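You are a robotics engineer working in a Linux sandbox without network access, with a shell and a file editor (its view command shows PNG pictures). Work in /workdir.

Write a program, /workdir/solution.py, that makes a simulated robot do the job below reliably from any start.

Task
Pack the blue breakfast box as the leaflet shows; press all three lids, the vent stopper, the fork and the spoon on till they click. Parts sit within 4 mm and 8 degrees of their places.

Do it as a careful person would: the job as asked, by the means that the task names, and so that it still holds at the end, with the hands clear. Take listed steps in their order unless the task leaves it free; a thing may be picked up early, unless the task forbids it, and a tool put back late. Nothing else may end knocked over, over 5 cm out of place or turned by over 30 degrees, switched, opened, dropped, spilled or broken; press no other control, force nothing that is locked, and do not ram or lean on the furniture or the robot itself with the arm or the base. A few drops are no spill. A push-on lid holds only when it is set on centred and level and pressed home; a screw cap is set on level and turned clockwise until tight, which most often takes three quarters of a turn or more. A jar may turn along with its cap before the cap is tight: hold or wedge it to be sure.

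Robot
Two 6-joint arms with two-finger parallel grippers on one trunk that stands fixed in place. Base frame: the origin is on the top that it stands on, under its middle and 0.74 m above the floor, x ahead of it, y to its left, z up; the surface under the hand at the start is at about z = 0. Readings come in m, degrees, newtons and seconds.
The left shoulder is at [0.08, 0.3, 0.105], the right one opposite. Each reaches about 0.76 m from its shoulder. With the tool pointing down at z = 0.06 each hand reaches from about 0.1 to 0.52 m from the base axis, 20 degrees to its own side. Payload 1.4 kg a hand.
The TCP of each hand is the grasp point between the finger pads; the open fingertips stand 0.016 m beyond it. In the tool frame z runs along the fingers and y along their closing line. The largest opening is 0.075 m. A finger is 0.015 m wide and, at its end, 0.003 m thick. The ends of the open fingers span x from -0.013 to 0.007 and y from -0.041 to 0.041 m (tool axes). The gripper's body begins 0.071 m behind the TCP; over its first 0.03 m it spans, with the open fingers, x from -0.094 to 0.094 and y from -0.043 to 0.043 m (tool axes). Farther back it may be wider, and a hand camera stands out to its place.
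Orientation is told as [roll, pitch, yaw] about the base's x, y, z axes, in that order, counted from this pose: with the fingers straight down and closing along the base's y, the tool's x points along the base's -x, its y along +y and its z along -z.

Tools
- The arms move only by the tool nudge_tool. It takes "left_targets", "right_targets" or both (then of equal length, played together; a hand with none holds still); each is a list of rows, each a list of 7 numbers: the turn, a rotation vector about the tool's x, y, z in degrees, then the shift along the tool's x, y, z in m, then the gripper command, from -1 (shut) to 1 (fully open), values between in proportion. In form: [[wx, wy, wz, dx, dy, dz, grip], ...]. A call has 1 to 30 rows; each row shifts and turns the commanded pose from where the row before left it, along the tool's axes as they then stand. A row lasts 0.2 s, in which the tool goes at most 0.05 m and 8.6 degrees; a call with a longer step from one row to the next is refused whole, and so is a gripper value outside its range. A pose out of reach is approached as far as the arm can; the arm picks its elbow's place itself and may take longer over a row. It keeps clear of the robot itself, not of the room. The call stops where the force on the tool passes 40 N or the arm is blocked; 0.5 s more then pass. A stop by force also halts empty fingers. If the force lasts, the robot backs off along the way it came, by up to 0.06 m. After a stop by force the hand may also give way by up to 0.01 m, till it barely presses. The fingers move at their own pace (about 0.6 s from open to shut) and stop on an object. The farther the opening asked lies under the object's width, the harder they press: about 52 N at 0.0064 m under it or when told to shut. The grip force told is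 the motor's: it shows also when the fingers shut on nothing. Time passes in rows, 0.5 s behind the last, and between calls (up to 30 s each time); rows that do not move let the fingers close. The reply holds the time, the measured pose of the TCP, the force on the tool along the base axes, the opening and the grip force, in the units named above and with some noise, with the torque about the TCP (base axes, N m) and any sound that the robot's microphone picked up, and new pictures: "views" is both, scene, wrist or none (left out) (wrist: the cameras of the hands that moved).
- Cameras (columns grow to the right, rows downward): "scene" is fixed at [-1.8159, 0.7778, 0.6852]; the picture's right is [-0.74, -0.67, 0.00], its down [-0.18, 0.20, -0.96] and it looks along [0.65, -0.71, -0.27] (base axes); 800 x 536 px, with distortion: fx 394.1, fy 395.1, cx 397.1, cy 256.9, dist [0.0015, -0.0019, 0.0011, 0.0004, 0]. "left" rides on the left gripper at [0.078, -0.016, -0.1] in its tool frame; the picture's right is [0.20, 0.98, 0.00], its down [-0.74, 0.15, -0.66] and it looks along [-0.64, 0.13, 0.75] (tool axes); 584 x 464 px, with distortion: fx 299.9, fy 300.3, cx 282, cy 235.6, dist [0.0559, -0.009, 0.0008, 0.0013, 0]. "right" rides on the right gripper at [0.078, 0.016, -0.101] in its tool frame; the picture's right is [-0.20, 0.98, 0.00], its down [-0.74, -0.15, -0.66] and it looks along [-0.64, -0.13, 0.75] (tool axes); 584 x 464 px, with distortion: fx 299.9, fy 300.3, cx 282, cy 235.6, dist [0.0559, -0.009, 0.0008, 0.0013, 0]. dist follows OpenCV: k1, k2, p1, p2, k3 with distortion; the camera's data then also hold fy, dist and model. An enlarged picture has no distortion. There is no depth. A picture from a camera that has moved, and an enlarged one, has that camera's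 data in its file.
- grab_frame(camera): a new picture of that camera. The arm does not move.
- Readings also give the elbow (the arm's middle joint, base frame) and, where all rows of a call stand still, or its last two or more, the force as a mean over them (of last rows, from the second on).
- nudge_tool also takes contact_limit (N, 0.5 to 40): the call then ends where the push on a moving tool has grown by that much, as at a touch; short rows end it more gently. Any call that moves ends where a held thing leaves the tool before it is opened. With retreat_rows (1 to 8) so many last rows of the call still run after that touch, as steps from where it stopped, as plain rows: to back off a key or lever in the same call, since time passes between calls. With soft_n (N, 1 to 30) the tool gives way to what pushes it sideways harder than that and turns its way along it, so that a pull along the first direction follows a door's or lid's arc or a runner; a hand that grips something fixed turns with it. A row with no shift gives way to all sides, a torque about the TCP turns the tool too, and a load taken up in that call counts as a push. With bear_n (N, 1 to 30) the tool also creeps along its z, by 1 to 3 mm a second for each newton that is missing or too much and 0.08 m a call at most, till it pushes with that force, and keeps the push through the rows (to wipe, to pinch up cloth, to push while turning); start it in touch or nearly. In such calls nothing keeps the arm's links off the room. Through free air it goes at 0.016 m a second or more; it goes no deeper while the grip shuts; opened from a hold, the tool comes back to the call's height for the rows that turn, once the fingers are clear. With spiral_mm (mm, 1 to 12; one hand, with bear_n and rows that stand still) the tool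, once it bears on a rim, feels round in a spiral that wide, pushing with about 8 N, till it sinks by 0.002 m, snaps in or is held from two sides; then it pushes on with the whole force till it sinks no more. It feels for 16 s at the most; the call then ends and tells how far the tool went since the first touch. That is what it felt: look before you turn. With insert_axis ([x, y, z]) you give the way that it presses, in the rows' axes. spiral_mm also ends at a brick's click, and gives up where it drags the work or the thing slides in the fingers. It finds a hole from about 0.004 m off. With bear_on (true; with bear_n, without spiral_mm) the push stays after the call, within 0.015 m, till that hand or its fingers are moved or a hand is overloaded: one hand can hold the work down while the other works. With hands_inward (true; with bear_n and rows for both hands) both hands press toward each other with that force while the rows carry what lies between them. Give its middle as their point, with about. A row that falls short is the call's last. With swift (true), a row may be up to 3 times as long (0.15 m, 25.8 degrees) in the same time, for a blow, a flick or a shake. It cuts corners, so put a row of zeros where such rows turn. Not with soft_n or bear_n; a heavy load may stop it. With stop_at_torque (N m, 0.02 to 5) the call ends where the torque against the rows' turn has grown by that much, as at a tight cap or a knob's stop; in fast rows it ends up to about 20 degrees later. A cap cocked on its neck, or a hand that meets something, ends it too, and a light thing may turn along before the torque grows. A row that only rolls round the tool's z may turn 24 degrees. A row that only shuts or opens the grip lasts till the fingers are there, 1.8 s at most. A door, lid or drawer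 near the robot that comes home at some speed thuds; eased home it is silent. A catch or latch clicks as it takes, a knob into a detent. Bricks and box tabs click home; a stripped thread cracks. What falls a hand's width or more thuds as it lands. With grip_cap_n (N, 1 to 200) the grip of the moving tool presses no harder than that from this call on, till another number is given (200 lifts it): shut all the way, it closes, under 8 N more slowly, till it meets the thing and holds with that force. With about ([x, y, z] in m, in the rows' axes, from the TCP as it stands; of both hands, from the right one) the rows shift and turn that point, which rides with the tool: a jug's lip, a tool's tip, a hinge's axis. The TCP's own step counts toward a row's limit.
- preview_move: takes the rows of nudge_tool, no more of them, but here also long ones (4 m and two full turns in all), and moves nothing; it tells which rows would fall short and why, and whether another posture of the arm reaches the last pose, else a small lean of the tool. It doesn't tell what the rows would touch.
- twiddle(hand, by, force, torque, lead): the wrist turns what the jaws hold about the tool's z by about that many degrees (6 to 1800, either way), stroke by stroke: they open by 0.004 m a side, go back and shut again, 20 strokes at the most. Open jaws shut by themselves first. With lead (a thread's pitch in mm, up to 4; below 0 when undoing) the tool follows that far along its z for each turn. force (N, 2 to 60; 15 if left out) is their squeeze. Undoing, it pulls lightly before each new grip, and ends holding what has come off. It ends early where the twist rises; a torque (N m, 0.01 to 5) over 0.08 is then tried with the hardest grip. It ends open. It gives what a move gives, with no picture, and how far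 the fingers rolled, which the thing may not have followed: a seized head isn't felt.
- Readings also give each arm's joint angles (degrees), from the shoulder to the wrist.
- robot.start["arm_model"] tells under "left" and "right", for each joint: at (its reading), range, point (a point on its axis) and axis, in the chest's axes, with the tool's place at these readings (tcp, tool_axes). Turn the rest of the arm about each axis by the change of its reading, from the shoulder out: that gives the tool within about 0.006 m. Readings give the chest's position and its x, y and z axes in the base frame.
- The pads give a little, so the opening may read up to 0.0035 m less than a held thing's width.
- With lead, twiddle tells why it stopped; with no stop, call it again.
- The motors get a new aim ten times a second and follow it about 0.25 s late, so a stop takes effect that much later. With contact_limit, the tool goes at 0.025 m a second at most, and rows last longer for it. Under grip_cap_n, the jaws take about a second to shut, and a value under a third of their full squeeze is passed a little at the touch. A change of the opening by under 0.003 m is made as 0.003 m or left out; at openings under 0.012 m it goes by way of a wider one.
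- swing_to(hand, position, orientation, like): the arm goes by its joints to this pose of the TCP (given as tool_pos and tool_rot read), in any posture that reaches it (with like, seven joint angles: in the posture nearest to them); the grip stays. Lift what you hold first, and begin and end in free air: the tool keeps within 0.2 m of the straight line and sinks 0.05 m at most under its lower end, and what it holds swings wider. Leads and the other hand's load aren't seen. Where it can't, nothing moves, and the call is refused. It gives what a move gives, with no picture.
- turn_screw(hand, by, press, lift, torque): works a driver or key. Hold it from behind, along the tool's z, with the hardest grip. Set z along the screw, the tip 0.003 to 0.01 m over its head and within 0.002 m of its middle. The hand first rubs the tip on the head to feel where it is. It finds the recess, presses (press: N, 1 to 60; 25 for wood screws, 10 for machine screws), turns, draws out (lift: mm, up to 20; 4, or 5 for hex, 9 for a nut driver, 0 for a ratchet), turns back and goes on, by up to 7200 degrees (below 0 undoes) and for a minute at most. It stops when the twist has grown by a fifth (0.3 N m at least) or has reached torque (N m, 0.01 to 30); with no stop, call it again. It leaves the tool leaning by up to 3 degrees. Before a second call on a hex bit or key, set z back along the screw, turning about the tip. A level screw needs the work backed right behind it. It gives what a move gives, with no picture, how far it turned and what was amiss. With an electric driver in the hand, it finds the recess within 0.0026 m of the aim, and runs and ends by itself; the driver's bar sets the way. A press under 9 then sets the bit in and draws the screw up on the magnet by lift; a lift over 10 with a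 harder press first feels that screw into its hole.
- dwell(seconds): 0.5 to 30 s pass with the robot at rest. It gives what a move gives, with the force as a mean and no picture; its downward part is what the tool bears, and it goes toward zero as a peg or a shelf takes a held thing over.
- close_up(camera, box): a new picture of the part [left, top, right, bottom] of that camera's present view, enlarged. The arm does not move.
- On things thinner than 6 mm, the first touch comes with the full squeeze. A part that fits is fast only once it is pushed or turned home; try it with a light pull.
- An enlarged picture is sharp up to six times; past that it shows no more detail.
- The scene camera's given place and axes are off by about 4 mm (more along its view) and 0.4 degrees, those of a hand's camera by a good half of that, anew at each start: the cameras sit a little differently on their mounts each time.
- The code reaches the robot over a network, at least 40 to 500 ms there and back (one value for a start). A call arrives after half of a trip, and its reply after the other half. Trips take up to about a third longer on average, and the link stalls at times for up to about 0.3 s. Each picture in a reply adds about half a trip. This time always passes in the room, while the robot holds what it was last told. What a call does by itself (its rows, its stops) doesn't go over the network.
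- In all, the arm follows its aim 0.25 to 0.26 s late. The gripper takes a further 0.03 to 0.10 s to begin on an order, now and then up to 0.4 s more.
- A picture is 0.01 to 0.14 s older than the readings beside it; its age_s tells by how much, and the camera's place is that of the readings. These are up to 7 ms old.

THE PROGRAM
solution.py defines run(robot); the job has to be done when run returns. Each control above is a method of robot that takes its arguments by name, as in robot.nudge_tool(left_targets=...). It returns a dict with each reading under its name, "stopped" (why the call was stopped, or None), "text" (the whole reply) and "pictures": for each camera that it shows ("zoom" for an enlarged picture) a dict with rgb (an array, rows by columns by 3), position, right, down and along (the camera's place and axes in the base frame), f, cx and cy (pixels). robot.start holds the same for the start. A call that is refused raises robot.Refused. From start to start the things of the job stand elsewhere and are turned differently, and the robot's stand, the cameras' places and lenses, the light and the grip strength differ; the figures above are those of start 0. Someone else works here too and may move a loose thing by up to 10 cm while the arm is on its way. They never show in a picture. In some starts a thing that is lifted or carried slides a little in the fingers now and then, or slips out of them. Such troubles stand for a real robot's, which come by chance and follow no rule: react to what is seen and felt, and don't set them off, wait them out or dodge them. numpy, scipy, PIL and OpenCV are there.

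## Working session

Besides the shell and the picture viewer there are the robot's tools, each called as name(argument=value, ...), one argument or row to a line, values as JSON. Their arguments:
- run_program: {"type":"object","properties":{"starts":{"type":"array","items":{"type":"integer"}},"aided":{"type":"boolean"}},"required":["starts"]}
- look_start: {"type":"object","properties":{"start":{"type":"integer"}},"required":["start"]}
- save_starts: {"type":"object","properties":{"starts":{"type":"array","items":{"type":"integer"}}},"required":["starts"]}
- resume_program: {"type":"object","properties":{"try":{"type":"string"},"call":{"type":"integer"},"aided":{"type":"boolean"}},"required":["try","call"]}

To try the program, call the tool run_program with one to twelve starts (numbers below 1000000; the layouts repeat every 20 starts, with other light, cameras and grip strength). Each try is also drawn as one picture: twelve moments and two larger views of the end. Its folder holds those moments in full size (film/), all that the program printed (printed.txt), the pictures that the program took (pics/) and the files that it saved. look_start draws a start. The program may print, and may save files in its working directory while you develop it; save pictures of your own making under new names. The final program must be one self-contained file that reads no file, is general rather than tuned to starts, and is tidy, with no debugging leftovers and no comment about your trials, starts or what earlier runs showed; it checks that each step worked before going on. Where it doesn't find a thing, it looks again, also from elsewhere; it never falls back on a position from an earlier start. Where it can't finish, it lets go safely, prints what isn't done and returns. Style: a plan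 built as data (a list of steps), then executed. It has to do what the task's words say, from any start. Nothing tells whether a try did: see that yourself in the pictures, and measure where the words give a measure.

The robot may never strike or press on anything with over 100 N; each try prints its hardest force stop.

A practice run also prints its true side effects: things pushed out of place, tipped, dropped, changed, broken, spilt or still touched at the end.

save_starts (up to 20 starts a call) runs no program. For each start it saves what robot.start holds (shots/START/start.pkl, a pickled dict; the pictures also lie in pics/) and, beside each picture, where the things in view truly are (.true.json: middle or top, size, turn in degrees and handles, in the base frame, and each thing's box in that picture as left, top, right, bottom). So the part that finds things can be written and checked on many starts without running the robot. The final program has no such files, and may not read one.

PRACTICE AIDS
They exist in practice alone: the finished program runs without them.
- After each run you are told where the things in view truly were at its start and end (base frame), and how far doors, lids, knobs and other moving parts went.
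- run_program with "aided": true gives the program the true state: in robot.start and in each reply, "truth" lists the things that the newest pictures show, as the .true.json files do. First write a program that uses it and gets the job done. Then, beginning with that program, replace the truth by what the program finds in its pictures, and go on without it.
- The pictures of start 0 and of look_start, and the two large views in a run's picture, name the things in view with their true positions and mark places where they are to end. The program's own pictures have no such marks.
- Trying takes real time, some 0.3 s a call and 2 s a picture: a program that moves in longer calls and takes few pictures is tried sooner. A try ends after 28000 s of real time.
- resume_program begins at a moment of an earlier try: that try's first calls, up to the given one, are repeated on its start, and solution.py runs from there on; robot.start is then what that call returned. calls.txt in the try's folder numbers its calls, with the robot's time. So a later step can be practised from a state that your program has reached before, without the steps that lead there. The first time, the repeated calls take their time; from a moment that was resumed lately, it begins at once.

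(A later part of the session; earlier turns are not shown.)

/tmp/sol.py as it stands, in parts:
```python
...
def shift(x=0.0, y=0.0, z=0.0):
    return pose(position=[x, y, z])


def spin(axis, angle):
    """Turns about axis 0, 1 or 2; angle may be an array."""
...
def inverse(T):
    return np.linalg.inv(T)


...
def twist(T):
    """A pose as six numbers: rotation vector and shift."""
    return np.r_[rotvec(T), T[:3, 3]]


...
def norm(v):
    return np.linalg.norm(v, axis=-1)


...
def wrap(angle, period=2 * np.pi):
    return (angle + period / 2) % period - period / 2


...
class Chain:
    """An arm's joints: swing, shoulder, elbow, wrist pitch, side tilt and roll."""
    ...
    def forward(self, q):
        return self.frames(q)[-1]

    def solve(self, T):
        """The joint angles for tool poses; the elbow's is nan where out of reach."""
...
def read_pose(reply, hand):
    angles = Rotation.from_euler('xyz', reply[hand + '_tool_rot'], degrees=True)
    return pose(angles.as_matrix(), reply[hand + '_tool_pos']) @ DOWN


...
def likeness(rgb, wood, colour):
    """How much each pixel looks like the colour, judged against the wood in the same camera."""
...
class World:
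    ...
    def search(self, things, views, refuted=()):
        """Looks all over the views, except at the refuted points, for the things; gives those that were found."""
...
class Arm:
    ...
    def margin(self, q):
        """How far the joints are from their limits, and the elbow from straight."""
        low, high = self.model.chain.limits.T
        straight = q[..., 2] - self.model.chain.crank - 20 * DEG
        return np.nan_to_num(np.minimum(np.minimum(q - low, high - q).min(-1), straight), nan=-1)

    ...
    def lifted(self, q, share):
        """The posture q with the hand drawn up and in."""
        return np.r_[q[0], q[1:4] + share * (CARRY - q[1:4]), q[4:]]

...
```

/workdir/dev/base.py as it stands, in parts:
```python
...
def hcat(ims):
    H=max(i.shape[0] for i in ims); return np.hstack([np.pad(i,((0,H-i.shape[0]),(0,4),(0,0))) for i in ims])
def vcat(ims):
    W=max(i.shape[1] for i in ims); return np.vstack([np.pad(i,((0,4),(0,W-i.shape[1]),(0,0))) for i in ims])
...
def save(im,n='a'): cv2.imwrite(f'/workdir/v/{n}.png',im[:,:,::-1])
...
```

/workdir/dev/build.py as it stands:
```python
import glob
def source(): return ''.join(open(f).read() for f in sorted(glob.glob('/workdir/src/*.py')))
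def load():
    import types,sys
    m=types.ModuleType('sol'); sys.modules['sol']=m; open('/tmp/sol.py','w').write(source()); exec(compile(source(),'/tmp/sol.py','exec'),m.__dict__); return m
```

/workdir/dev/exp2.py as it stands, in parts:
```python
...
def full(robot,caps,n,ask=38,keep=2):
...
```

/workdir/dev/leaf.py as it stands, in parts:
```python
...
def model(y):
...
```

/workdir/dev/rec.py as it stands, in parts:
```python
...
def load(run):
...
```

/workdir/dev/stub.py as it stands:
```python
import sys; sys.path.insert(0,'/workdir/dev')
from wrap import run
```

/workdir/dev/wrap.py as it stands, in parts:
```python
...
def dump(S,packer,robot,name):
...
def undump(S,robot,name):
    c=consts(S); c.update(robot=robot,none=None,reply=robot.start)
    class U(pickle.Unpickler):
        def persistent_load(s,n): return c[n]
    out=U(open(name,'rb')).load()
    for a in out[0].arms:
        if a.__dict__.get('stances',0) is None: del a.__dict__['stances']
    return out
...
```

```bash
cd /workdir; cat src/b_chain.py; sed -n 1,40p src/a_geom.py
```

```text
# ---------------------------------------------------------------- kinematics

class Chain:
    """An arm's joints: swing, shoulder, elbow, wrist pitch, side tilt and roll."""
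    STIFFNESS = np.array([300, 480, 340, 25, 25, 25])

    def __init__(self, start, hand):
        model = start['arm_model'][hand]
        real = [0, 1, 3, 4, 5, 6]
        at = np.radians(model['at'])[real]
        point = np.array(model['point'])[real] + start['chest position']
        axis = unit(np.array(model['axis'])[real])
        tool = pose(np.array(model['tool_axes']).T, np.add(model['tcp'], start['chest position']))
        side = np.sign(axis[0, 2])
        ends = (np.radians(model['range'])[real] - np.array([[0, 0, 0, 0, np.pi / 2, 0]]).T)
        self.limits = np.sort(ends * np.array([[side, 1, 1, 1, side, side]]).T, axis=1)
        self.base = np.r_[point[0, :2], point[1, 2]]
        self.offset = norm(point[1] - self.base)
        self.upper, self.fore = norm(point[2] - point[1]), norm(point[3] - point[2])
        elbow = np.arctan2(np.cross(point[2] - point[1], point[3] - point[2]) @ axis[2],
                           (point[2] - point[1]) @ (point[3] - point[2]))
        self.crank = at[2] - elbow
        wrist = point[4] + axis[4] * ((point[5] - point[4]) @ axis[4])
        self.neck = norm(wrist - point[3])
        self.hand = shift(*(tool[:3, 3] - wrist) @ tool[:3, :3])

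    def frames(self, q):
        """The frames at the shoulder, elbow, forearm's end, wrist and tool."""
        q = np.moveaxis(np.asarray(q, float), -1, 0)
        shoulder = shift(*self.base) @ spin(2, q[0]) @ shift(x=self.offset) @ spin(1, q[1])
        elbow = shoulder @ shift(z=self.upper) @ spin(1, q[2] - self.crank)
        end = elbow @ shift(z=self.fore) @ spin(1, q[3] + self.crank)
        wrist = end @ shift(z=self.neck) @ spin(0, q[4]) @ spin(2, q[5])
        return shoulder, elbow, end, wrist, wrist @ self.hand

    def forward(self, q):
        return self.frames(q)[-1]

    def solve(self, T):
        """The joint angles for tool poses; the elbow's is nan where out of reach."""
        wrist = T @ inverse(self.hand)
        p = wrist[..., :3, 3] - self.base
        swing = np.arctan2(p[..., 1], p[..., 0])
        local = spin(2, -swing) @ wrist
        tilt = -np.arcsin(np.clip(local[..., 1, 2], -1, 1))
        pitch = np.arctan2(local[..., 0, 2], local[..., 2, 2]) % (2 * np.pi)
        roll = np.arctan2(local[..., 1, 0], local[..., 1, 1])
        out = np.hypot(p[..., 0], p[..., 1]) - self.offset - self.neck * np.sin(pitch)
        high = p[..., 2] - self.neck * np.cos(pitch)
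        cos = (out ** 2 + high ** 2 - self.upper ** 2 - self.fore ** 2) / (2 * self.upper * self.fore)
        bend = np.arccos(np.where(np.abs(cos) < 1, cos, np.nan))
        shoulder = np.arctan2(out, high) - np.arctan2(self.fore * np.sin(bend), self.upper + self.fore * cos)
        elbow = bend + self.crank
        return np.stack([swing, shoulder, elbow, pitch - shoulder - elbow, tilt, roll], axis=-1)

    def wind_up(self, q, point):
        """How far beyond q the joints are aimed for each newton with which a point of the tool presses down."""
        heights = apply(self.forward(q + 1e-4 * np.eye(7, 6)), point)[:, 0, 2]
        return (heights[6] - heights[:6]) / 1e-4 / self.STIFFNESS

    def loads(self, q):
        """Gravity's torque on the shoulder, elbow, wrist pitch and side tilt, in N m."""
        shoulder, elbow, end, wrist, tool = (T[..., :3, :] for T in self.frames(q))
        masses = [(tool @ [-0.01, 0, -0.11, 1], 9), (end[..., 3], 9), (elbow[..., 3], 12)]
        joints = [(shoulder, shoulder[..., 1], 3), (elbow, elbow[..., 1], 2),
                  (end, end[..., 1], 1), (wrist, end[..., 0], 1)]
        return np.stack([sum(weight * np.cross(at - frame[..., 3], axis)[..., 2] for at, weight in masses[:n])
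                         for frame, axis, n in joints], axis=-1)


class Model:
    """Where a hand and its camera truly are, given the joint readings.

    The errors are: joint offsets, the arm's foot, the camera's mount, and the
    give and the play of the joints that carry weight.
    """
    USUAL = np.r_[np.zeros(6), 0, -0.9 * DEG, 0, 7 * MM, 0, -5 * MM, np.zeros(6), np.array([4, -4, 20, 40, 21, 7]) * DEG / 100]
    DOUBT = np.r_[np.array([1, 0.6, 0.8, 3, 2.5, 2.5, 0.25, 0.4, 0.01]) * DEG, np.array([5, 4, 3]) * MM,
                  [0.2 * DEG] * 3, np.array([1.8, 1.8, 3.5]) * MM, np.array([2, 5, 20, 20, 7, 5]) * DEG / 100]

    def __init__(self, start, hand):
        self.chain = Chain(start, hand)
        self.told_mount = inverse(read_pose(start, hand)) @ camera_pose(start['pictures'][hand])
        self.set(self.USUAL)

    def set(self, errors):
        self.errors = errors
        self.foot = shift(*self.chain.base[:2]) @ untwist(errors[6:12]) @ shift(*-self.chain.base[:2])
        self.mount = self.told_mount @ untwist(errors[12:18])

    def slack(self, q):
        loads = self.chain.loads(q)
        slack = np.zeros(np.shape(q)) + self.errors[:6]
        slack[..., 1:5] += loads * self.errors[18:22]
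        slack[..., [1, 4]] += np.tanh(10 * loads[..., [0, 3]]) * self.errors[22:]
        return slack

    def tool(self, q):
        return self.foot @ self.chain.forward(q + self.slack(q))

    def joints(self, T):
        """The readings at which the tool truly has the pose T."""
        q = self.chain.solve(inverse(self.foot) @ T)
        return q - self.slack(q - self.errors[:6])


def read_pose(reply, hand):
    angles = Rotation.from_euler('xyz', reply[hand + '_tool_rot'], degrees=True)
    return pose(angles.as_matrix(), reply[hand + '_tool_pos']) @ DOWN


def camera_pose(picture):
    u, _, v = np.linalg.svd(np.c_[picture['right'], picture['down'], picture['along']])
    return pose(u @ v, picture['position'])
"""Pack the breakfast box as its leaflet shows.

Each arm first looks over the table and calibrates itself on the grain of the
wood. Parts are found by colour and measured by fitting their outlines. PLAN,
at the end of the file, lists the steps; each is checked by sight and repeated
if its part is not in place. Lengths are in m and angles in rad, except in the
shape tables, which are in mm.
"""
import re
from copy import copy
from dataclasses import dataclass, field, replace
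from functools import cache, cached_property
from itertools import combinations, product

import cv2
import numpy as np
from scipy.ndimage import gaussian_filter1d
from scipy.optimize import least_squares
from scipy.spatial import ConvexHull
from scipy.spatial.distance import cdist
from scipy.spatial.transform import Rotation

MM = 0.001
DEG = np.pi / 180
UP = np.array([0.0, 0.0, 1.0])


class Setback(Exception):
    """An attempt went wrong; the step may be tried again."""


class DeadEnd(Exception):
    """The job cannot be finished."""


# ------------------------------------------------------------------ geometry

def pose(rotation=None, position=None):
    T = np.eye(4)
    if rotation is not None:
```

```bash
cd /workdir; cat dev/rec.py; cat dev/base.py | head -40; ./py - <<'EOF'
import rec
s,c=rec.load('/workdir/runs/065_start124')[:2]
p=[x for x in c if x[0]=='preview_move']
print(len(p))
for x in p[:12:3]: print(x[2]['text'])
EOF
```

```text
"""Records the robot's replies so that a try can be replayed offline."""
import pickle,glob,cv2,numpy as np
def strip(r):
    r=dict(r); r['pictures']={c:{k:v for k,v in p.items() if k!='rgb'} for c,p in r.get('pictures',{}).items()}; return r
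class Rec:
    def __init__(s,robot):
        s._r=robot; s.Refused=robot.Refused; s.start=robot.start; s.f=open('calls.pkl','wb'); pickle.dump(strip(robot.start),s.f); s.n=0; s.npic=0; s.truth=None
    def __getattr__(s,name):
        def call(**k):
            s.n+=1
            try: r=getattr(s._r,name)(**k)
            except s.Refused as e:
                pickle.dump((name,k,str(e)),s.f); s.f.flush(); raise
            if r.get('pictures'): s.npic+=1; s.truth=r.get('truth')
            pickle.dump((name,k,strip(r)),s.f); s.f.flush(); return r
        return call
def load(run):
    out=[]
    with open(run+'/calls.pkl','rb') as f:
        try:
            while True: out.append(pickle.load(f))
        except (EOFError,pickle.UnpicklingError): pass
    files=sorted(glob.glob(run+'/pics/*_zoom.png'),key=lambda f:int(f.split('/')[-1].split('_')[0])); i=int('zoom' in out[0]['pictures'])
    for name,k,r in out[1:]:
        if isinstance(r,dict) and 'zoom' in r['pictures']:
            r['pictures']['zoom']['file']=files[i] if i<len(files) else None; i+=1
    return out[0],out[1:]
def withrgb(r):
    r=dict(r); r['pictures']={c:dict(p,rgb=cv2.imread(p['file'])[:,:,::-1].copy()) for c,p in r['pictures'].items()}; return r
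class End(BaseException): pass
class Replay:
    class Refused(Exception): pass
    def __init__(s,run,stop=None):
        s.start,s.calls=load(run); s.n=0; s.npic=0; s.stop=stop; s.truth=None; s.arms=[]
    def __getattr__(s,name):
        def call(**k):
            if s.n>=len(s.calls) or (s.stop and s.n>=s.stop): raise End()
            if name=='nudge_tool' and s.calls[s.n][0]!=name: return withrgb(dict(next(c[2] for c in s.calls[:s.n][::-1] if c[0]==name),stopped=None))
            while name=='close_up' and s.calls[s.n][0]=='nudge_tool':
                for a in s.arms: a.reply=s.calls[s.n][2]
                s.n+=1
            if name=='nudge_tool':
                for a in s.arms: a.reply=s.calls[s.n][2]
            nm,kk,r=s.calls[s.n]; s.n+=1
            if nm!=name: raise End(f'call {s.n}: {name} but recorded {nm}')
            if isinstance(r,str): raise s.Refused(r)
            if r.get('pictures'): s.npic+=1; s.truth=r.get('truth')
            return withrgb(r)
        return call
import os; os.environ['OMP_NUM_THREADS']=os.environ['OPENBLAS_NUM_THREADS']='1'
import sys,pickle,time,glob,json
import numpy as np,cv2
cv2.setNumThreads(1)
import build,rec; S=build.load()
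from sol import *
np.set_printoptions(precision=2,suppress=True,linewidth=200)
SURV=(0,1,2,3,4,5,6,8,9,10,13,15); HANDS=('left','right'); U6=np.r_[[DEG]*3,[MM]*3]
def hcat(ims):
    H=max(i.shape[0] for i in ims); return np.hstack([np.pad(i,((0,H-i.shape[0]),(0,4),(0,0))) for i in ims])
def vcat(ims):
    W=max(i.shape[1] for i in ims); return np.vstack([np.pad(i,((0,4),(0,W-i.shape[1]),(0,0))) for i in ims])
def grid(ims,n): return vcat([hcat(ims[i:i+n]) for i in range(0,len(ims),n)])
def save(im,n='a'): cv2.imwrite(f'/workdir/v/{n}.png',im[:,:,::-1])
def survey(s,redo=False):
    run=f'/workdir/runs/008_start{s}'; st,calls=rec.load(run); M={h:Model(st,h) for h in HANDS}
    V=[View(M[k['camera']],M[k['camera']].chain.solve(read_pose(p[2],k['camera'])),0.075,rec.withrgb(r)['pictures']['zoom']) for p,(n,k,r) in zip(calls,calls[1:]) if n=='close_up']
    if redo or not os.path.exists(run+'/cal.pkl'):
        t=time.time(); cnt=calibrate([V[:8],V[8:]]); print(s,cnt,'%.1fs'%(time.time()-t))
        pickle.dump(([(m.errors,m.wood) for m in M.values()],[v.camera for v in V]),open(run+'/cal.pkl','wb'))
    E,C=pickle.load(open(run+'/cal.pkl','rb'))
    for m,(e,w) in zip(M.values(),E): m.set(e); m.wood=w
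    for v,c in zip(V,C): v.place(c)
    return M,V
def truth(s):
    out={}
    for f in glob.glob(f'/workdir/shots/{s}/pics/*.true.json'):
        for t in json.load(open(f))['things']: out[(t['name'],tuple(t['centre']))]=t
    return list(out.values())
def draw(view,items,k=1,crop=None,screens=()):
    im=view.rgb; x0=y0=0
    if crop is not None:
        p=view.pixels(crop); x0,y0=np.clip(p.min(0)-8,0,view.size-10).astype(int); x1,y1=np.clip(p.max(0)+8,10,view.size).astype(int); im=im[y0:max(y1,y0+9),x0:max(x1,x0+9)]
        if k>20: k=k/max(im.shape[:2])
    im=cv2.resize(im,None,fx=k,fy=k,interpolation=cv2.INTER_CUBIC)
    for sh,T in items:
        i,o,outer=sh.edges(apply(inverse(T),view.eye)[0]); P=apply(T,sh.points[i]); ok=view.shows(P,list(screens))
        for p,u in zip((view.pixels(P[ok])-[x0,y0]+0.5)*k-0.5,outer[ok]): cv2.circle(im,(int(p[0]*8),int(p[1]*8)),7,(0,255,255) if u else (255,0,255),-1,cv2.LINE_AA,3)
    return im
def survey_of(run):
158
left hand would fall short: row 7, 8 (row 7: the arm would meet the robot's body; short by 0.022 m and 0.0 degrees; no clear posture reaches the last pose from here)
left hand would fall short: row 7, 8 (row 7: the arm would meet the robot's body; short by 0.023 m and 0.0 degrees; no clear posture reaches the last pose from here)
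left hand would fall short: row 7, 8 (row 7: the arm would meet the robot's body; short by 0.024 m and 0.0 degrees; no clear posture reaches the last pose from here)
left hand would fall short: row 7, 8 (row 7: the arm would meet the robot's body; short by 0.022 m and 0.0 degrees; no clear posture reaches the last pose from here)
```

```bash
cd /workdir; cat > dev/exp3.py <<'EOF'
import os; os.environ['OMP_NUM_THREADS']=os.environ['OPENBLAS_NUM_THREADS']='1'
import pickle,numpy as np,build,re
def run(robot):
    S=build.load(); arm=S.Arm(robot,'left'); ch=arm.model.chain; rng=np.random.default_rng(1); out=[]
    q0=ch.solve(S.read_pose(robot.start,'left'))
    while len(out)<900:
        p=rng.uniform([-0.03,0.08],[0.16,0.24])
        T=S.shift(*p,0.018)@S.spin(2,rng.uniform(-np.pi,np.pi))@S.DOWN@S.spin(0,rng.choice([0,0,rng.uniform(-.3,.3)]))@S.spin(1,rng.uniform(-0.9,0.9))
        J=ch.solve(np.array([S.shift(z=z)@T for z in (0.12,0.08,0.04,0)]))
        if (arm.margin(J)<0.02).any(): continue
        P=ch.forward(np.vstack([np.linspace(q0,arm.lifted(J[0],0.5),6),J]))
        g=rng.choice([1,0.4,-1.])
        rows=[arm.row(S.twist(s))[:6]+[g] for s in S.inverse(P[:-1])@P[1:]]
        try: t=robot.preview_move(left_targets=rows)['text']
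        except robot.Refused as e: continue
        out.append((P,J,g,t))
    pickle.dump((out,ch.base),open('/workdir/dev/prev.pkl','wb'))
EOF
cat > solution.py <<'EOF'
import sys; sys.path.insert(0,'/workdir/dev')
from exp3 import run
EOF
```

```text
(no output)
```

run_program(
  starts=[124],
)

```text
start 124: the program ran to its end; ended at 46 s after 900 calls; force stops 0; side effects: none; picture: runs/072_start124/film.png
truly, at the start (base frame, m): blue breakfast box middle [0.322, 0.031, 0.028], turned -73.0 degrees; long divider middle [0.404, 0.228, 0.033], turned -90.0 degrees; short divider middle [0.259, 0.23, 0.033], turned 0.0 degrees; green dip pot middle [0.233, 0.189, 0.028], turned -86.0 degrees; red dip pot middle [0.234, 0.395, 0.028], turned -90.0 degrees; toasted sandwich middle [0.451, 0.381, 0.026], turned -62.0 degrees; toasted sandwich middle [0.306, 0.483, 0.026], turned -41.0 degrees; green pot lid middle [0.314, 0.31, 0.015], turned -90.0 degrees; red pot lid middle [0.019, 0.147, 0.005], turned 150.0 degrees; box lid middle [0.404, -0.225, 0.026], turned -90.0 degrees; orange vent stopper middle [0.446, -0.073, 0.009], turned -44.0 degrees; orange fork middle [0.234, -0.209, 0.023], turned -90.0 degrees; orange spoon middle [0.294, -0.208, 0.023], turned -90.0 degrees; grey packing board middle [0.344, 0.335, 0.013], turned -90.0 degrees; black packing board middle [0.344, -0.255, 0.009], turned -90.0 degrees; napkin middle [0.326, -0.52, 0.024], its own corners [[0.333, -0.535, 0.001], [0.389, -0.601, 0.005], [0.402, -0.529, 0.031], [0.207, -0.433, 0.003]], 23% lying open
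truly, at the end (base frame, m): blue breakfast box middle [0.322, 0.031, 0.028], turned -73.0 degrees; long divider middle [0.404, 0.228, 0.033], turned -90.0 degrees; short divider middle [0.259, 0.23, 0.033], turned 0.0 degrees; green dip pot middle [0.233, 0.189, 0.028], turned -86.0 degrees; red dip pot middle [0.234, 0.395, 0.028], turned -90.0 degrees; toasted sandwich middle [0.451, 0.381, 0.026], turned -62.0 degrees; toasted sandwich middle [0.306, 0.483, 0.026], turned -41.0 degrees; green pot lid middle [0.314, 0.31, 0.015], turned -90.0 degrees; red pot lid middle [0.019, 0.147, 0.005], turned 150.0 degrees; box lid middle [0.404, -0.225, 0.026], turned -90.0 degrees; orange vent stopper middle [0.446, -0.073, 0.009], turned -44.0 degrees; orange fork middle [0.234, -0.209, 0.023], turned -90.0 degrees; orange spoon middle [0.294, -0.208, 0.023], turned -90.0 degrees; grey packing board middle [0.344, 0.335, 0.013], turned -90.0 degrees; black packing board middle [0.344, -0.255, 0.009], turned -90.0 degrees; napkin middle [0.326, -0.52, 0.024], its own corners [[0.333, -0.535, 0.001], [0.389, -0.601, 0.005], [0.402, -0.529, 0.031], [0.207, -0.433, 0.003]], 23% lying open
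```

```bash
cd /workdir; cp dev/stub.py solution.py; ./py - <<'EOF'
from base import *
import re,collections
D,base=pickle.load(open('prev.pkl','rb')); print(base)
st=rec.load('/workdir/runs/065_start124')[0]; ch=Chain(st,'left')
print(collections.Counter(re.sub(r'[\d.]+','N',re.sub(r'row [\d, ]+\(','(',t))[:150] for P,J,g,t in D).most_common(8))
B=[];OK=[]
for P,J,g,t in D:
    m=re.search(r'\(row (\d+): the arm would meet the robot.s body; short by ([\d.]+) m and ([\d.]+)',t)
    if 'short' not in t or not m:
        if 'fall short' not in t: OK.append((P[-1],g))
        continue
    r=int(m[1])
    if r>=7: B.append((shift(z=float(m[2]))@P[r],g))
print(len(B),len(OK))
pickle.dump((B,OK),open('prevb.pkl','wb'))
T=np.array([b[0] for b in B]); Q=ch.solve(T)
palm=T[:,:3]@[-0.023,0,-0.068,1]
aside=norm(palm[:,:2]-base[:2]); sh=np.hypot(aside,(palm[:,2]-0.075).clip(0)); po=norm(palm[:,:2])
for i in np.argsort(sh)[::6]: print('%.0f %.0f'%(sh[i]*1000,po[i]*1000),T[i,:3,3]*1000,np.degrees(Q[i]).round(),B[i][1])
EOF
```

```text
[0.06 0.3  0.11]
[("left hand would fall short: (row N: the arm would meet the robot's body; short by N m and N degrees; no clear posture reaches the last pose from here;", 379), ('every row is in reach', 295), ("left hand would fall short: (row N: the arm would meet the robot's body; short by N m and N degrees; no clear posture reaches the last pose from here)", 187), ("left hand would fall short: (row N: the arm would meet the robot's body; short by N m and N degrees; another posture of the arm reaches the last pose)", 39)]
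481 295
110 243 [ 68.7 213.9  96. ] [-126.  -67.  144.   81.  -32.  -53.] 1.0
121 216 [ 20.2  190.93  82.  ] [-139.  -60.  148.   69.  -31.  -49.] 1.0
131 182 [ 65.86 152.43  45.  ] [-116.  -51.  156.   53.  -36.  -55.] 0.4
134 229 [-19.55 232.16  84.  ] [-141.  -43.  140.   72.  -11.  -44.] -1.0
137 175 [ 60.47 146.03  52.  ] [-126.  -41.  153.   59.  -47.  -77.] 1.0
139 202 [  5.48 200.8   88.  ] [-108.  -45.  140.   73.   20.   57.] 0.4
141 244 [137.59 191.96  36.  ] [-50. -31. 146.  60. -10. -64.] 0.4
142 185 [ -2.68 177.26  87.  ] [-85. -41. 142.  71.  11. -74.] -1.0
144 242 [-24.12 239.25 100.  ] [-143.  -43.  136.   76.   11.   47.] -1.0
145 224 [ 88.08 131.28  85.  ] [-22. -15. 150.  64.  47. -54.] 1.0
146 201 [ -1.19 199.13  80.  ] [-131.  -34.  138.   72.    5.   54.] -1.0
147 264 [139.87 217.91  99.  ] [-35. -42. 136.  77.  21.  68.] 1.0
148 232 [136.85 187.93  60.  ] [-52. -36. 143.  62.  14.  52.] 0.4
148 216 [-26.76 206.22 100.  ] [-126.  -53.  141.   66.   15.   41.] -1.0
149 177 [ 25.04 168.5   74.  ] [-122.  -35.  140.   71.  -28.  -81.] 0.4
149 203 [159.36 186.77  52.  ] [-88. -18. 144.  64. -21.  64.] -1.0
150 186 [-14.73 210.79  45.  ] [-126.  -16.  138.   64.    1.   -8.] -1.0
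151 160 [ 32.72 155.23  41.  ] [-105.  -36.  148.   52.  -12.  -37.] 0.4
152 248 [135.27 202.7  108.  ] [-45. -47. 136.  76.  19.  75.] 0.4
152 176 [ 41.37 156.52  74.  ] [-79. -32. 139.  72.   1. -94.] 1.0
153 167 [  9.23 149.5   38.  ] [-125.  -27.  145.   62.   -0.  102.] 0.4
154 186 [ 14.92 201.36  89.  ] [-122.  -27.  134.   74.   -0.   18.] 1.0
155 167 [ -7.27 168.51  47.  ] [-118.  -27.  142.   64.  -16.  -86.] -1.0
155 230 [-28.59 230.87 124.  ] [-118.  -51.  135.   77.   27.   47.] -1.0
156 170 [ -2.48 161.53  33.  ] [-126.  -24.  144.   59.    4.   77.] 1.0
156 269 [129.93 231.59 135.  ] [-46. -57. 133.  76.  -2.  -3.] 1.0
157 263 [109.76 209.83 137.  ] [-30. -47. 130.  86.   4. -66.] 1.0
158 175 [ 22.11 161.21  79.  ] [-134.  -27.  138.   69.  -11.   58.] -1.0
159 180 [-16.45 202.88  73.  ] [-119.  -23.  135.   69.    0.  -25.] 1.0
159 175 [-26.35 171.06 126.  ] [-68. -24. 139.  82.  36. -62.] 1.0
160 161 [ 15.03 183.21  74.  ] [-101.  -23.  135.   69.    1.  -27.] 0.4
161 190 [ 98.98 155.28  73.  ] [-68. -39. 142.  59.  15.  38.] 1.0
161 208 [  4.22 217.68 119.  ] [-126.  -36.  130.   79.    1.    9.] 1.0
161 147 [-19.5  154.18  51.  ] [-82. -17. 143.  61.  21. -70.] 1.0
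162 264 [157.98 194.34  72.  ] [-32. -31. 139.  63.  23.  40.] 1.0
163 180 [ 19.98 133.57 126.  ] [ -55.  -36.  141.   80.   34. -104.] 0.4
164 145 [-14.62 168.62  46.  ] [-89. -11. 139.  64.  15. -53.] -1.0
164 163 [ 16.18 119.    98.  ] [ -59.  -28.  144.   70.   35. -107.] 1.0
165 169 [ 82.15 120.88 138.  ] [-140.  -32.  145.   76.  -48.   78.] 0.4
165 187 [-23.83 212.12  89.  ] [-119.  -22.  132.   73.   14.   13.] 1.0
165 149 [ 33.61 144.57  53.  ] [-102.  -24.  139.   67.  -17.  -95.] 0.4
166 227 [134.77 187.94  62.  ] [-55. -21. 136.  64.  -0.  -5.] -1.0
166 185 [ 91.42 154.14  75.  ] [-74. -28. 136.  71. -12. -82.] 1.0
166 142 [  1.64 150.13  32.  ] [-99. -25. 145.  50.   2. -40.] 0.4
167 146 [-27.48 150.16  24.  ] [-104.  -21.  145.   55.    2.  -94.] 0.4
168 238 [127.98 147.48 134.  ] [ -28.  -46.  138.   78.   23. -115.] -1.0
168 165 [  6.75 115.6  122.  ] [ -67.  -50.  148.   62.   31. -107.] 0.4
169 229 [125.2  170.73 118.  ] [-45. -49. 137.  66.  25.  41.] 0.4
170 137 [-16.83 154.41  32.  ] [-88. -14. 143.  52.  20. -39.] 0.4
170 146 [-29.48 138.53  56.  ] [-90. -34. 150.  47.  44.  60.] 0.4
171 156 [ 95.09 156.02  41.  ] [-88. -14. 137.  60.  -2.  34.] 1.0
172 140 [ 40.44 138.29  24.  ] [-125.   -7.  141.   56.  -14.   56.] 0.4
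174 156 [138.26 132.12  50.  ] [-103.  -13.  143.   57.  -27.   73.] -1.0
175 232 [150.15 187.66  79.  ] [-54. -25. 134.  65.   2.  18.] -1.0
175 132 [ -0.93 111.8   24.  ] [-104.  -30.  151.   46.   -9. -107.] -1.0
177 143 [ 38.05 153.29  74.  ] [-106.  -23.  134.   64.   -2.   17.] -1.0
177 136 [-18.21  92.57  96.  ] [ -67.  -33.  157.   43.   49. -107.] 0.4
179 135 [-21.98 125.31  33.  ] [-102.  -34.  152.   37.   26.   43.] 0.4
180 130 [ 28.12 107.59  22.  ] [ -88.  -21.  146.   52.   -0. -110.] 0.4
182 126 [53.81 80.77 57.  ] [-126.  -30.  155.   39.  -31.   95.] -1.0
185 122 [-27.55 131.66  47.  ] [-76.   0. 140.  55.  38. -43.] -1.0
187 161 [ 13.58 152.5  118.  ] [-112.  -40.  133.   64.   -2.    8.] 0.4
189 124 [  6.85 133.68  43.  ] [-108.  -19.  139.   51.   -0.   -2.] -1.0
192 179 [118.4  137.34 110.  ] [-82. -40. 136.  57. -14.  -8.] -1.0
193 160 [101.33 120.74 109.  ] [-94. -43. 140.  52. -23. -15.] -1.0
195 115 [ 42.98 104.44  22.  ] [-99. -22. 146.  39. -13. -33.] 0.4
195 118 [19.84 92.28 50.  ] [-122.  -26.  146.   44.  -41.  -76.] -1.0
197 116 [50.91 83.15 39.  ] [-96. -36. 154.  26.  -8. -10.] 1.0
201 107 [-22.06  97.31  41.  ] [-82. -11. 142.  49.  25. -89.] 1.0
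205 150 [ 58.48 101.67 130.  ] [-76. -49. 140.  47.  23.  24.] 1.0
207 104 [70.44 82.54 33.  ] [-104.  -13.  139.   52.   -7.  100.] 1.0
210 103 [ 14.45 119.03  58.  ] [-91.  -7. 128.  63.   4. -44.] -1.0
213 102 [23.44 92.24 57.  ] [-118.  -11.  132.   63.  -38.  -96.] 1.0
215 101 [ -5.19 121.18  67.  ] [-101.  -11.  128.   59.   10.   -2.] 1.0
220 117 [76.94 86.2  26.  ] [-81. -13. 138.  40.   8.  12.] 0.4
225 100 [ 34.15 100.6   54.  ] [-81.  -2. 126.  59.  16. -14.] 0.4
229 90 [ 45.54 107.87  81.  ] [-101.   -5.  120.   68.   -2.   24.] 0.4
232 95 [ 44.74  84.39 103.  ] [-106.  -14.  122.   72.    0.   95.] 1.0
236 91 [64.89 82.7  79.  ] [-95.  -9. 123.  64.   5.  60.] -1.0
245 91 [ 13.85  83.69 120.  ] [-91. -17. 121.  68.  28.  71.] 0.4
260 83 [-16.89  87.37 130.  ] [-101.   -6.  109.   85.   25.  108.] -1.0
```

```bash
cd /workdir; ./py - <<'EOF'
from base import *
D,base=pickle.load(open('prev.pkl','rb'))
im=np.full((700,800,3),255,np.uint8)
def px(p): return (int((p[0]+0.035)*4000),int((0.245-p[1])*4000))
for P,J,g,t in D:
    ok='fall short' not in t; T=P[-1]; p=T[:3,3]; 
    c=(0,150,0) if ok else (255,170,170)
    cv2.circle(im,px(p),4,c,-1)
    if ok: cv2.line(im,px(p),px(p+T[:3,0]*0.008),(0,0,255),1,cv2.LINE_AA); cv2.line(im,px(p),px(p-T[:3,2]*0.015),(0,0,0),1,cv2.LINE_AA)
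cv2.circle(im,px((0.037,0.164)),12,(255,0,0),2); cv2.circle(im,px((0.019,0.147)),12,(255,0,255),2)
save(im)
EOF
```

```text
(no output)
```

View /workdir/v/a.png

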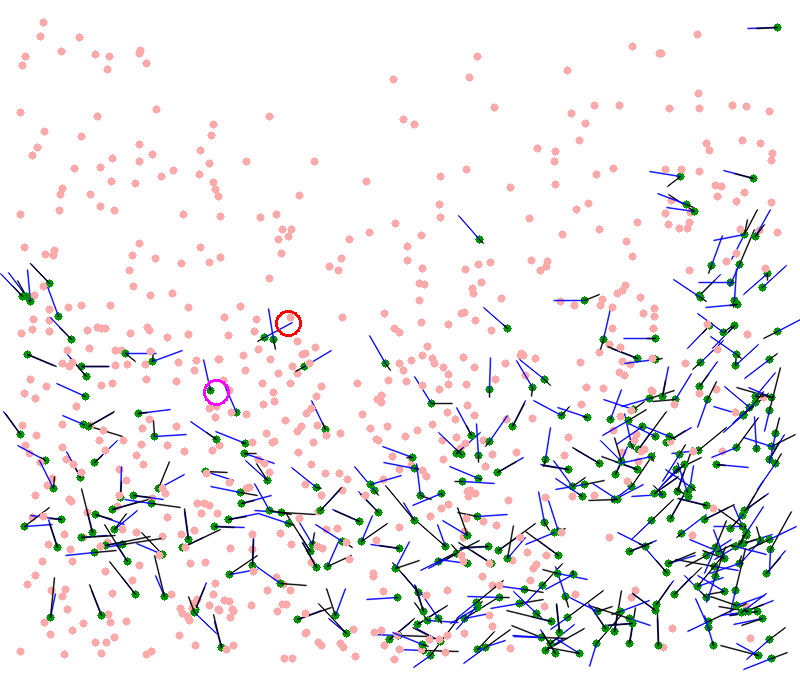

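```bash
cd /workdir; cat dev/sw.py; ./py sw.py '06[045]_*' | cut -c1-200; ./py sw.py '05[7-9]_*' | cut -c1-200
```

```text
"""sw.py glob: the sandwich grips of runs"""
import sys,glob,re,os
for d in sorted(glob.glob('/workdir/runs/'+sys.argv[1])):
    out=[]; cur=None
    for l in open(d+'/log.txt'):
        m=re.match(r'\s+\.\d+ (\w) n\d+ (grip=[234] )?.* w([\d.]+) g(\d+)',l)
        if m and m[2] and cur is None: cur=[]; h=m[1]
        if m and cur is not None and m[1]==h:
            w=float(m[3])
            if not cur or abs(w-cur[-1])>0.4: cur.append(w)
        if cur is not None and (re.search('seated|setback|STEP|carry',l)): out.append('>'.join('%.1f'%w for w in cur if w<46)); cur=None
    print(os.path.basename(d)[-3:],' | '.join(out))
t60 43.5>38.6 | 38.6>45.6 |  | 40.5>40.9>39.8>41.0>36.7>45.6
t64 38.7>45.8 | 40.3>38.9
t68 38.2>45.9 | 41.4>40.7>39.7>39.3
t69 38.4 | 39.4>38.8>45.9
t77 37.0 | 39.6>38.8>45.8
t80 40.5>40.5>37.7 | 40.8>39.4>45.6 | 43.2>39.1
t81 37.8>45.6 | 39.4 | 37.8
t82 38.2 | 38.5
t83 39.3>38.7 | 40.3>40.8>41.0>38.7>45.5
t85 40.4>38.4 | 45.0>38.6>45.6 | 38.4>45.6
t86 42.5>40.6>39.8>39.8 | 42.9>42.9>43.7>42.5>44.9>43.7>43.3>43.7>0.0 | 43.3>42.5>42.5>44.1>42.9>42.5>38.6 | 41.7>42.5>38.2 | 42.5>42.1>40.2>41.7>41.0>37.8 | 44.5>40.2>42.1>44.5>40.2>41.0>38.2
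t87 39.0 | 40.6>41.0>39.8>39.8Traceback (most recent call last):
  File "/workdir/dev/sw.py", line 5, in <module>
    for l in open(d+'/log.txt'):
             ~~~~^^^^^^^^^^^^^^
FileNotFoundError: [Errno 2] No such file or directory: '/workdir/runs/060_start86/log.txt'
Traceback (most recent call last):
  File "/workdir/dev/sw.py", line 5, in <module>
    for l in open(d+'/log.txt'):
             ~~~~^^^^^^^^^^^^^^
FileNotFoundError: [Errno 2] No such file or directory: '/workdir/runs/058_start60/log.txt'
```

```bash
cd /workdir; sed -i 's/    out=\[\]; cur=None/    out=[]; cur=None\n    if not os.path.exists(d+"\/log.txt"): continue/' dev/sw.py; ./py sw.py '06[0-5]_*' | cut -c1-200; ./lg 065_start114 335 362 170
```

```text
t86 43.7>39.0 | 38.2
106 
106 40.5>40.2>38.1 | 45.0>38.4>37.8>45.9 | 42.3>41.7>38.7 | 38.7>45.6
112 40.3>41.0>37.4 | 38.7>45.4
113 38.7>45.6 | 40.8>37.5>45.6 | 39.0>37.5>45.6
114 38.7 | 40.2>38.7>45.9 | 39.6>40.5>39.9>40.5>39.9>37.8
115 39.3>38.6>45.5 | 42.9>38.9>45.9
116 40.5>37.8>45.9 | 40.5>40.2>39.6
117 39.0>45.8 | 41.5>40.0>45.8
118 41.4>37.8>45.9 | 41.4>41.7>39.5
119 40.5>40.9>39.7>39.3 | 39.0>45.6
124 
126 40.4>38.7>38.2 | 43.8>39.8 | 38.4>37.9>45.9
127 41.3>40.1>41.5>39.3 | 38.8>0.0
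#335/92 sight box [0 -0.2 0 0.2 1.2 0.7] m1.00 s400
#335/92 sight first sandwich [0 0 0 0.3 -0.1 0.3] m1.00 s267
#335/92 seated [0 0 0 0.7 -0.3 0.3] est(-36.8 -27.3 20.8 0) true(-36.6 -28 20 1 t0)
#335/92 STEP second sandwich
#335/92 carry second sandwich ('left', 2, '', 6, 0)
 .336 l n18 [376.4 440.9 106.5] F [-0 -1 1] w74.7 g0 
#337/93 sight second sandwich [1.7 3.1 0.5 1.4 -4.3 1.3] m0.70 s264
 .338 l n5 grip=2 [377.5 437.7 72 ] F [0 0 1] w55.8 g0 
#339/94 sight second sandwich [-0.5 0.1 0.2 -0.7 0.8 0.9] m0.66 s261
 .340 l n2 cont=15 [376.4 439.2 66.7] F [0 -1 1] w55.8 g0 
 .341 l n4 cont=15 [377 439.2 47.8] F [-0 -1 1] w55.8 g0 
#341/94 down 0.186 [0.1 0.2 -0.1 -0.6 0.5 -0.2]
 .342 l n1 [377 439 45.5] F [-1 -0 0] w39.6 g3 
 .343 l n1 [377 439 45.6] F [-1 -0 0] w39.6 g3 
 .344 l n1 [377.1 439 45.5] F [1 0 -0] w56.4 g0 
 .345 l n1 cont=15 [376.3 439.5 49.4] F [-5 -3 -1] w56.4 g0 
 .346 l n1 [376.7 439.8 49.1] F [-2 -1 1] w40.5 g3 
 .347 l n1 [376.6 439.8 49.2] F [0 -1 0] w39.9 g2 
 .348 l n1 [376.4 440 49 ] F [3 0 -1] w56.1 g0 
 .349 l n1 cont=15 [375.6 439 46.6] F [4 1 1] w56.1 g0 
 .350 l n1 [375.4 439 47 ] F [-0 0 -0] w40.5 g2 
 .351 l n1 [375.4 439 47 ] F [-1 -0 0] w40.5 g2 
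 .352 l n1 [375.4 439.1 47 ] F [-1 1 0] w56.4 g0 
 .353 l n1 cont=15 [375.8 439 48.3] F [-4 -2 -2] w56.4 g0 
 .354 l n1 [377.3 438.7 47.7] F [5 2 3] w39.9 g14 
 .356 l n1 [377.3 439.6 48.5] F [3 1 0] w37.8 g1 
 .356 l n1 [377.3 439.6 48.5] F [3 1 0] w37.8 g1 
 .357 l n1 [376.8 439.7 48.8] F [-2 -1 -1] w48.9 g0 
 .358 l n6 [376 439.1 107.1] F [2 0 0] w48.9 g0 
#358/94 setback the second sandwich is not in the hand
#358/94 find second sandwich
 .359 l n8 [330 399.9 163 ] F [4 -1 2] w74.7 g0 
 .361 l n4 [370.5 353.6 164.9] F [-3 2 -2] w74.7 g0 
#362/96 search second sandwich [397.8 440.1 5.7] 13.4 m0.82 s548
#362/96 found [397.8 440.1 5.7] 13.4
```

```bash
cd /workdir; ./lg 065_start114 360 400 170 | grep '^#'; cat dev/sh.py; cat src/e_view.py
```

```text
#362/96 search second sandwich [397.8 440.1 5.7] 13.4 m0.82 s548
#362/96 found [397.8 440.1 5.7] 13.4
#369/99 orient second sandwich 16.8 m0.42 s806
#369/99 carry second sandwich ('left', 4.7, '', 17, 0)
#371/100 sight second sandwich [2 -0.8 0.2 -2 -0.4 -0.1] m0.27 s263
#372/100 setback the second sandwich is not where it was
#372/100 find second sandwich
#376/102 search second sandwich [397.9 438.9 4.6] 9.86 m0.79 s547
#376/102 found [397.9 438.9 4.6] 9.86
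#382/105 orient second sandwich 16.6 m0.36 s808
#382/105 search second sandwich [415.5 424 9.9] 0.00515 m0.32 s527
#382/105 found [415.5 424 9.9] 0.00515
#388/108 orient second sandwich 13.1 m0.21 s745
#388/108 search second sandwich [381.1 450.6 -0 ] 0.00372 m0.33 s563
#388/108 found [381.1 450.6 -0 ] 0.00372
#395/111 orient second sandwich 0.00314 m0.18 s824
"""sh.py run n1 n2 ... : shows the program's pictures (numbers as in the log, from 1)"""
import sys,glob,cv2,numpy as np
run=sys.argv[1]; fs=sorted(glob.glob(f'/workdir/runs/{run}/pics/*zoom.png'),key=lambda f:int(f.split('/')[-1].split('_')[0]))
import rec,pickle
fs=fs[int('zoom' in pickle.load(open(f'/workdir/runs/{run}/calls.pkl','rb'))['pictures']):]
ims=[]
for a in sys.argv[2:]:
    im=cv2.imread(fs[int(a)-1]); im=cv2.resize(im,(584,464),interpolation=cv2.INTER_AREA); cv2.putText(im,a,(8,24),0,0.8,(0,255,255),2); ims.append(im)
c=3 if len(ims)>4 else 2
while len(ims)%c: ims.append(ims[0]*0)
out=np.vstack([np.hstack(ims[i:i+c]) for i in range(0,len(ims),c)])
if out.shape[1]>1500: out=cv2.resize(out,None,fx=1500/out.shape[1],fy=1500/out.shape[1],interpolation=cv2.INTER_AREA)
cv2.imwrite('/workdir/v/a.png',out)


# ------------------------------------------------------------------ pictures

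class View:
    """An undistorted picture from a hand camera."""

    def __init__(self, model, q, opening, picture):
        self.model, self.q, self.opening = model, q, opening
        self.rgb = cv2.GaussianBlur(picture['rgb'], (0, 0), 0.6)
        self.f, self.centre = picture['f'], np.array([picture['cx'], picture['cy']])
        self.size = np.array(self.rgb.shape[1::-1])
        self.masks, self.load, self.calibrated = {}, [], False
        self.place(model.tool(self.q) @ model.mount)

    def place(self, camera):
        self.camera, self.eye = camera, camera[:3, 3]
        self.tool = camera @ inverse(self.model.mount)

    def pixels(self, points):
        local = (points - self.eye) @ self.camera[:3, :3]
        return local[..., :2] / np.maximum(local[..., 2:], 1e-3) * self.f + self.centre

    def rays(self, pixels):
        """The ways to these pixels, in the camera's axes."""
        return np.c_[(pixels - self.centre) / self.f, np.ones(len(pixels))]

    def sample(self, image, points):
        """An image's values at a table of points."""
        return cv2.remap(image, self.pixels(points).astype(np.float32), None, cv2.INTER_LINEAR,
                         borderMode=cv2.BORDER_REPLICATE)

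    def shows(self, points, screens, margin=1.5 * MM):
        """Which points are in the picture and clear of the screens, given as (shape, pose)."""
        pixels = self.pixels(points)
        shown = ((pixels > 4) & (pixels < self.size - 5)).all(1)
        for shape, T in screens:
            local = inverse(T)
            shown[shown] = ~shape.hides(apply(local, self.eye)[0], apply(local, points[shown]), margin)
        return shown

    def hand(self):
        return hand_shapes(self.tool, self.opening) + self.load

    def mask(self, colour):
        """How much each pixel looks like the colour, from 0 to 1."""
        if colour not in self.masks:
            self.masks[colour] = (255 * likeness(self.rgb, self.model.wood, colour)).astype(np.uint8)
        return self.masks[colour].astype(np.float32) / 255


@dataclass
class Guess:
    """A shape's pose, with its doubt about and along the axes of a frame."""
    shape: Shape
    colour: str
    pose: np.ndarray
    doubt: np.ndarray
    frame: np.ndarray = None
    seen: float = 0.0
    match: float = 0.0
    covariance: np.ndarray = None

    @property
    def middle(self):
        return apply(self.pose, self.shape.middle)[0]

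    def covers(self, point):
        return self.shape.distance(apply(inverse(self.pose), point))[0] < 10 * MM


def doubt(lean, yaw, side, height):
    """A doubt from its values in degrees and mm."""
    return np.array([lean * DEG, lean * DEG, yaw * DEG, side * MM, side * MM, height * MM])


def trace(view, guess, screens, reach):
    """Looks for the guess's edges within reach.

    Gives the edge points on the shape, the planes through the eye on which they
    were found, the weight and precision of each, and whether its colour is right.
    """
    shape, T = guess.shape, guess.pose
    index, outward, outer = shape.edges(apply(inverse(T), view.eye)[0], 5 / view.f)
    coarse = reach > 3 * MM
    keep = view.shows(apply(T, shape.points[index]), screens) & (outer | (not coarse))
    if keep.sum() < 3:
        return None
    index, outward, outer = index[keep], outward[keep] @ T[:3, :3].T, outer[keep]
    points, along = apply(T, shape.points[index]), shape.tangents[index] @ T[:3, :3].T
    ray = points - view.eye
    pixel = norm(ray) / view.f
    span = np.maximum(reach, 4.5 * pixel)
    steps = np.linspace(-1, 1, 29)
    lines = points[:, None] + (span[:, None] * steps)[..., None] * outward[:, None]
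    colours = sum(view.sample(view.rgb, lines + side * along[:, None]).astype(np.float32)
                  for side in (-0.7 * MM, 0, 0.7 * MM)) / 3
    like = view.sample(view.mask(guess.colour), lines)
    change = gaussian_filter1d(colours, 1.4, axis=1, order=1) / (colours.mean((1, 2), keepdims=True) + 30)
    if guess.colour not in GREYS:
        change[outer] -= 0.8 * change[outer].mean(2, keepdims=True)
    edge = norm(change)
    drop = np.maximum(-gaussian_filter1d(like, 2.0, axis=1, order=1) * 5, 0)
    signal = drop if coarse else edge
    score = signal if coarse else signal * np.where(outer[:, None], 20 + 40 * drop, 20 - 15 * drop)
    peak = (signal >= np.roll(signal, 1, 1)) & (signal > np.roll(signal, -1, 1)) & (np.abs(steps) < 0.9)
    best = (peak * score * np.exp(-1.5 * steps ** 2)).argmax(1).clip(1, len(steps) - 2)
    before, top, after = (signal[np.arange(len(best)), best + i] for i in (-1, 0, 1))
    offset = steps[best] + (after - before) / np.maximum(2 * top - before - after, 1e-6) / 28
    planes = unit(outward - (offset.clip(-1, 1) * span / (ray * ray).sum(1))[:, None] * ray)
    lengths = shape.lengths[index] * norm(np.cross(along, unit(ray)))
    found = ramp(score[np.arange(len(best)), best], 0.1, 0.5) * peak.any(1)
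    precision = np.hypot(0.3 * reach, 0.6 * pixel)
    right = np.where(outer, like[:, 6:12].max(1), np.nan)
    return shape.points[index], planes @ view.camera[:3, :3], lengths, found, precision, right


def fit(views, guesses, screens=(), reach=10 * MM, loose=(), hand=True):
    """Moves the guesses, and the loose views, until the edges lie on those seen.

    Each has seven unknowns: its turn, its shift and how much larger its outline looks than it is.
    """
    frames = [shift(*g.middle) if g.frame is None else g.frame for g in guesses]
    frames += [frames[0]] * len(loose)
    doubts = np.c_[[g.doubt for g in guesses] + [doubt(0.6, 0.6, 6, 4)] * len(loose), [0.25 * MM] * len(frames)].ravel()
    homes = [g.pose for g in guesses] + [v.camera for v in loose]
    errors = np.zeros((len(frames), 7))
    reaches = [r for r in reach * 0.6 ** np.arange(9) if r > 1.2 * MM] + [1.2 * MM, 1 * MM]
    for reach in reaches:
        traces = []
        for view, (i, guess) in product(views, enumerate(guesses)):
            others = [(g.shape, g.pose) for g in guesses if g is not guess] + (view.hand() if hand else [])
            traces.append((view, i, trace(view, guess, others + list(screens), reach)))
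        for _ in range(3):
            normal, pull = np.diag(doubts ** -2), -errors.ravel() / doubts ** 2
            tally = np.zeros((len(guesses), 4))
            for view, i, (local, planes, lengths, found, precision, right) in (t for t in traces if t[2]):
                points, planes, outer = apply(guesses[i].pose, local), planes @ view.camera[:3, :3].T, np.isfinite(right)
                miss = (planes * (points - view.eye)).sum(1) + outer * errors[i, 6]
                slope = np.zeros((len(points), len(frames), 7))
                slope[:, i, 6] = outer
                for k, sign in [(i, 1)] + [(len(guesses) + n, -1) for n, v in enumerate(loose) if v is view]:
                    axes, origin = frames[k][:3, :3], frames[k][:3, 3] + frames[k][:3, :3] @ errors[k, 3:6]
                    slope[:, k, :6] = sign * np.c_[np.cross(points - origin, planes) @ axes, planes @ axes]
                slope = slope.reshape(len(points), -1)
                weight = found * lengths / (8 * MM) / (precision ** 2 + miss ** 2)
                normal += slope.T @ (weight[:, None] * slope)
                pull -= slope.T @ (weight * miss)
                tally[i] += [lengths.sum(), lengths @ (found * (np.abs(miss) < 2 * precision)), lengths @ outer, np.nansum(lengths * right)]
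            for k, step in enumerate(np.linalg.solve(normal, pull).reshape(-1, 7)):
                errors[k] = np.r_[rotvec(turn(step[:3]) @ turn(errors[k, :3])), errors[k, 3:] + step[3:]]
                moved = frames[k] @ untwist(errors[k, :6]) @ inverse(frames[k]) @ homes[k]
                if k < len(guesses):
                    guesses[k].pose = moved
                else:
                    loose[k - len(guesses)].place(moved)
    for i, (guess, (seen, found, outer, right)) in enumerate(zip(guesses, tally)):
        guess.seen, guess.match = seen, found / (seen + 1e-9) * (right + 1e-9) / (outer + 1e-9)
        guess.covariance = np.linalg.inv(normal)[7 * i:7 * i + 6, 7 * i:7 * i + 6]
```

```bash
cd /workdir; ./py - <<'EOF'
from base import *
run='/workdir/runs/065_start114'
import glob
fs=sorted(glob.glob(run+'/pics/*zoom.png'),key=lambda f:int(f.split('/')[-1].split('_')[0]))
st=pickle.load(open(run+'/calls.pkl','rb')); fs=fs[int('zoom' in st['pictures']):]
import wrap
class R: start=rec.load(run)[0]
packer,i=wrap.undump(S,R,run+'/state_335.pkl')
wood=packer.arms[0].model.wood; print(wood)
ims=[];ms=[]
for n in (93,96,97,99,100):
    im=cv2.imread(fs[n-1])[:,:,::-1].copy(); m=likeness(cv2.GaussianBlur(im,(0,0),0.6),wood,'toast')
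    ims.append(cv2.resize(im,(330,262),interpolation=cv2.INTER_AREA)); ms.append(cv2.resize(np.repeat((m*255).astype(np.uint8)[...,None],3,2),(330,262),interpolation=cv2.INTER_AREA))
save(vcat([hcat(ims),hcat(ms)]))
EOF
sed -n 1,84p src/f_calib.py | grep -n wood
```

```text
[175. 143. 112.]
6:    """Features of the wood: their places on the table, their rays and their descriptors."""
11:    wood = cv2.erode(is_wood(cv2.GaussianBlur(view.rgb, (0, 0), 2)).astype(np.float32), np.ones((5, 5)))
12:    grey, wood = (cv2.warpPerspective(image, to_pixels, (size, size), flags=cv2.INTER_CUBIC | cv2.WARP_INVERSE_MAP)
13:                  for image in (np.log(view.rgb.sum(2, dtype=np.float32) + 10), wood))
15:    wood = ((wood > 0.9) & (to_rays[2, 0] * columns + to_rays[2, 1] * rows + to_rays[2, 2] > 0.05)).astype(np.float32)
16:    grey -= cv2.GaussianBlur(grey * wood, (0, 0), 8) / (cv2.GaussianBlur(wood, (0, 0), 8) + 1e-4)
18:        np.clip(128 + 700 * grey * wood, 0, 255).astype(np.uint8), cv2.erode(wood, np.ones((7, 7))).astype(np.uint8))
58:        model.wood = np.median(colours[is_wood(colours)], axis=0)
```

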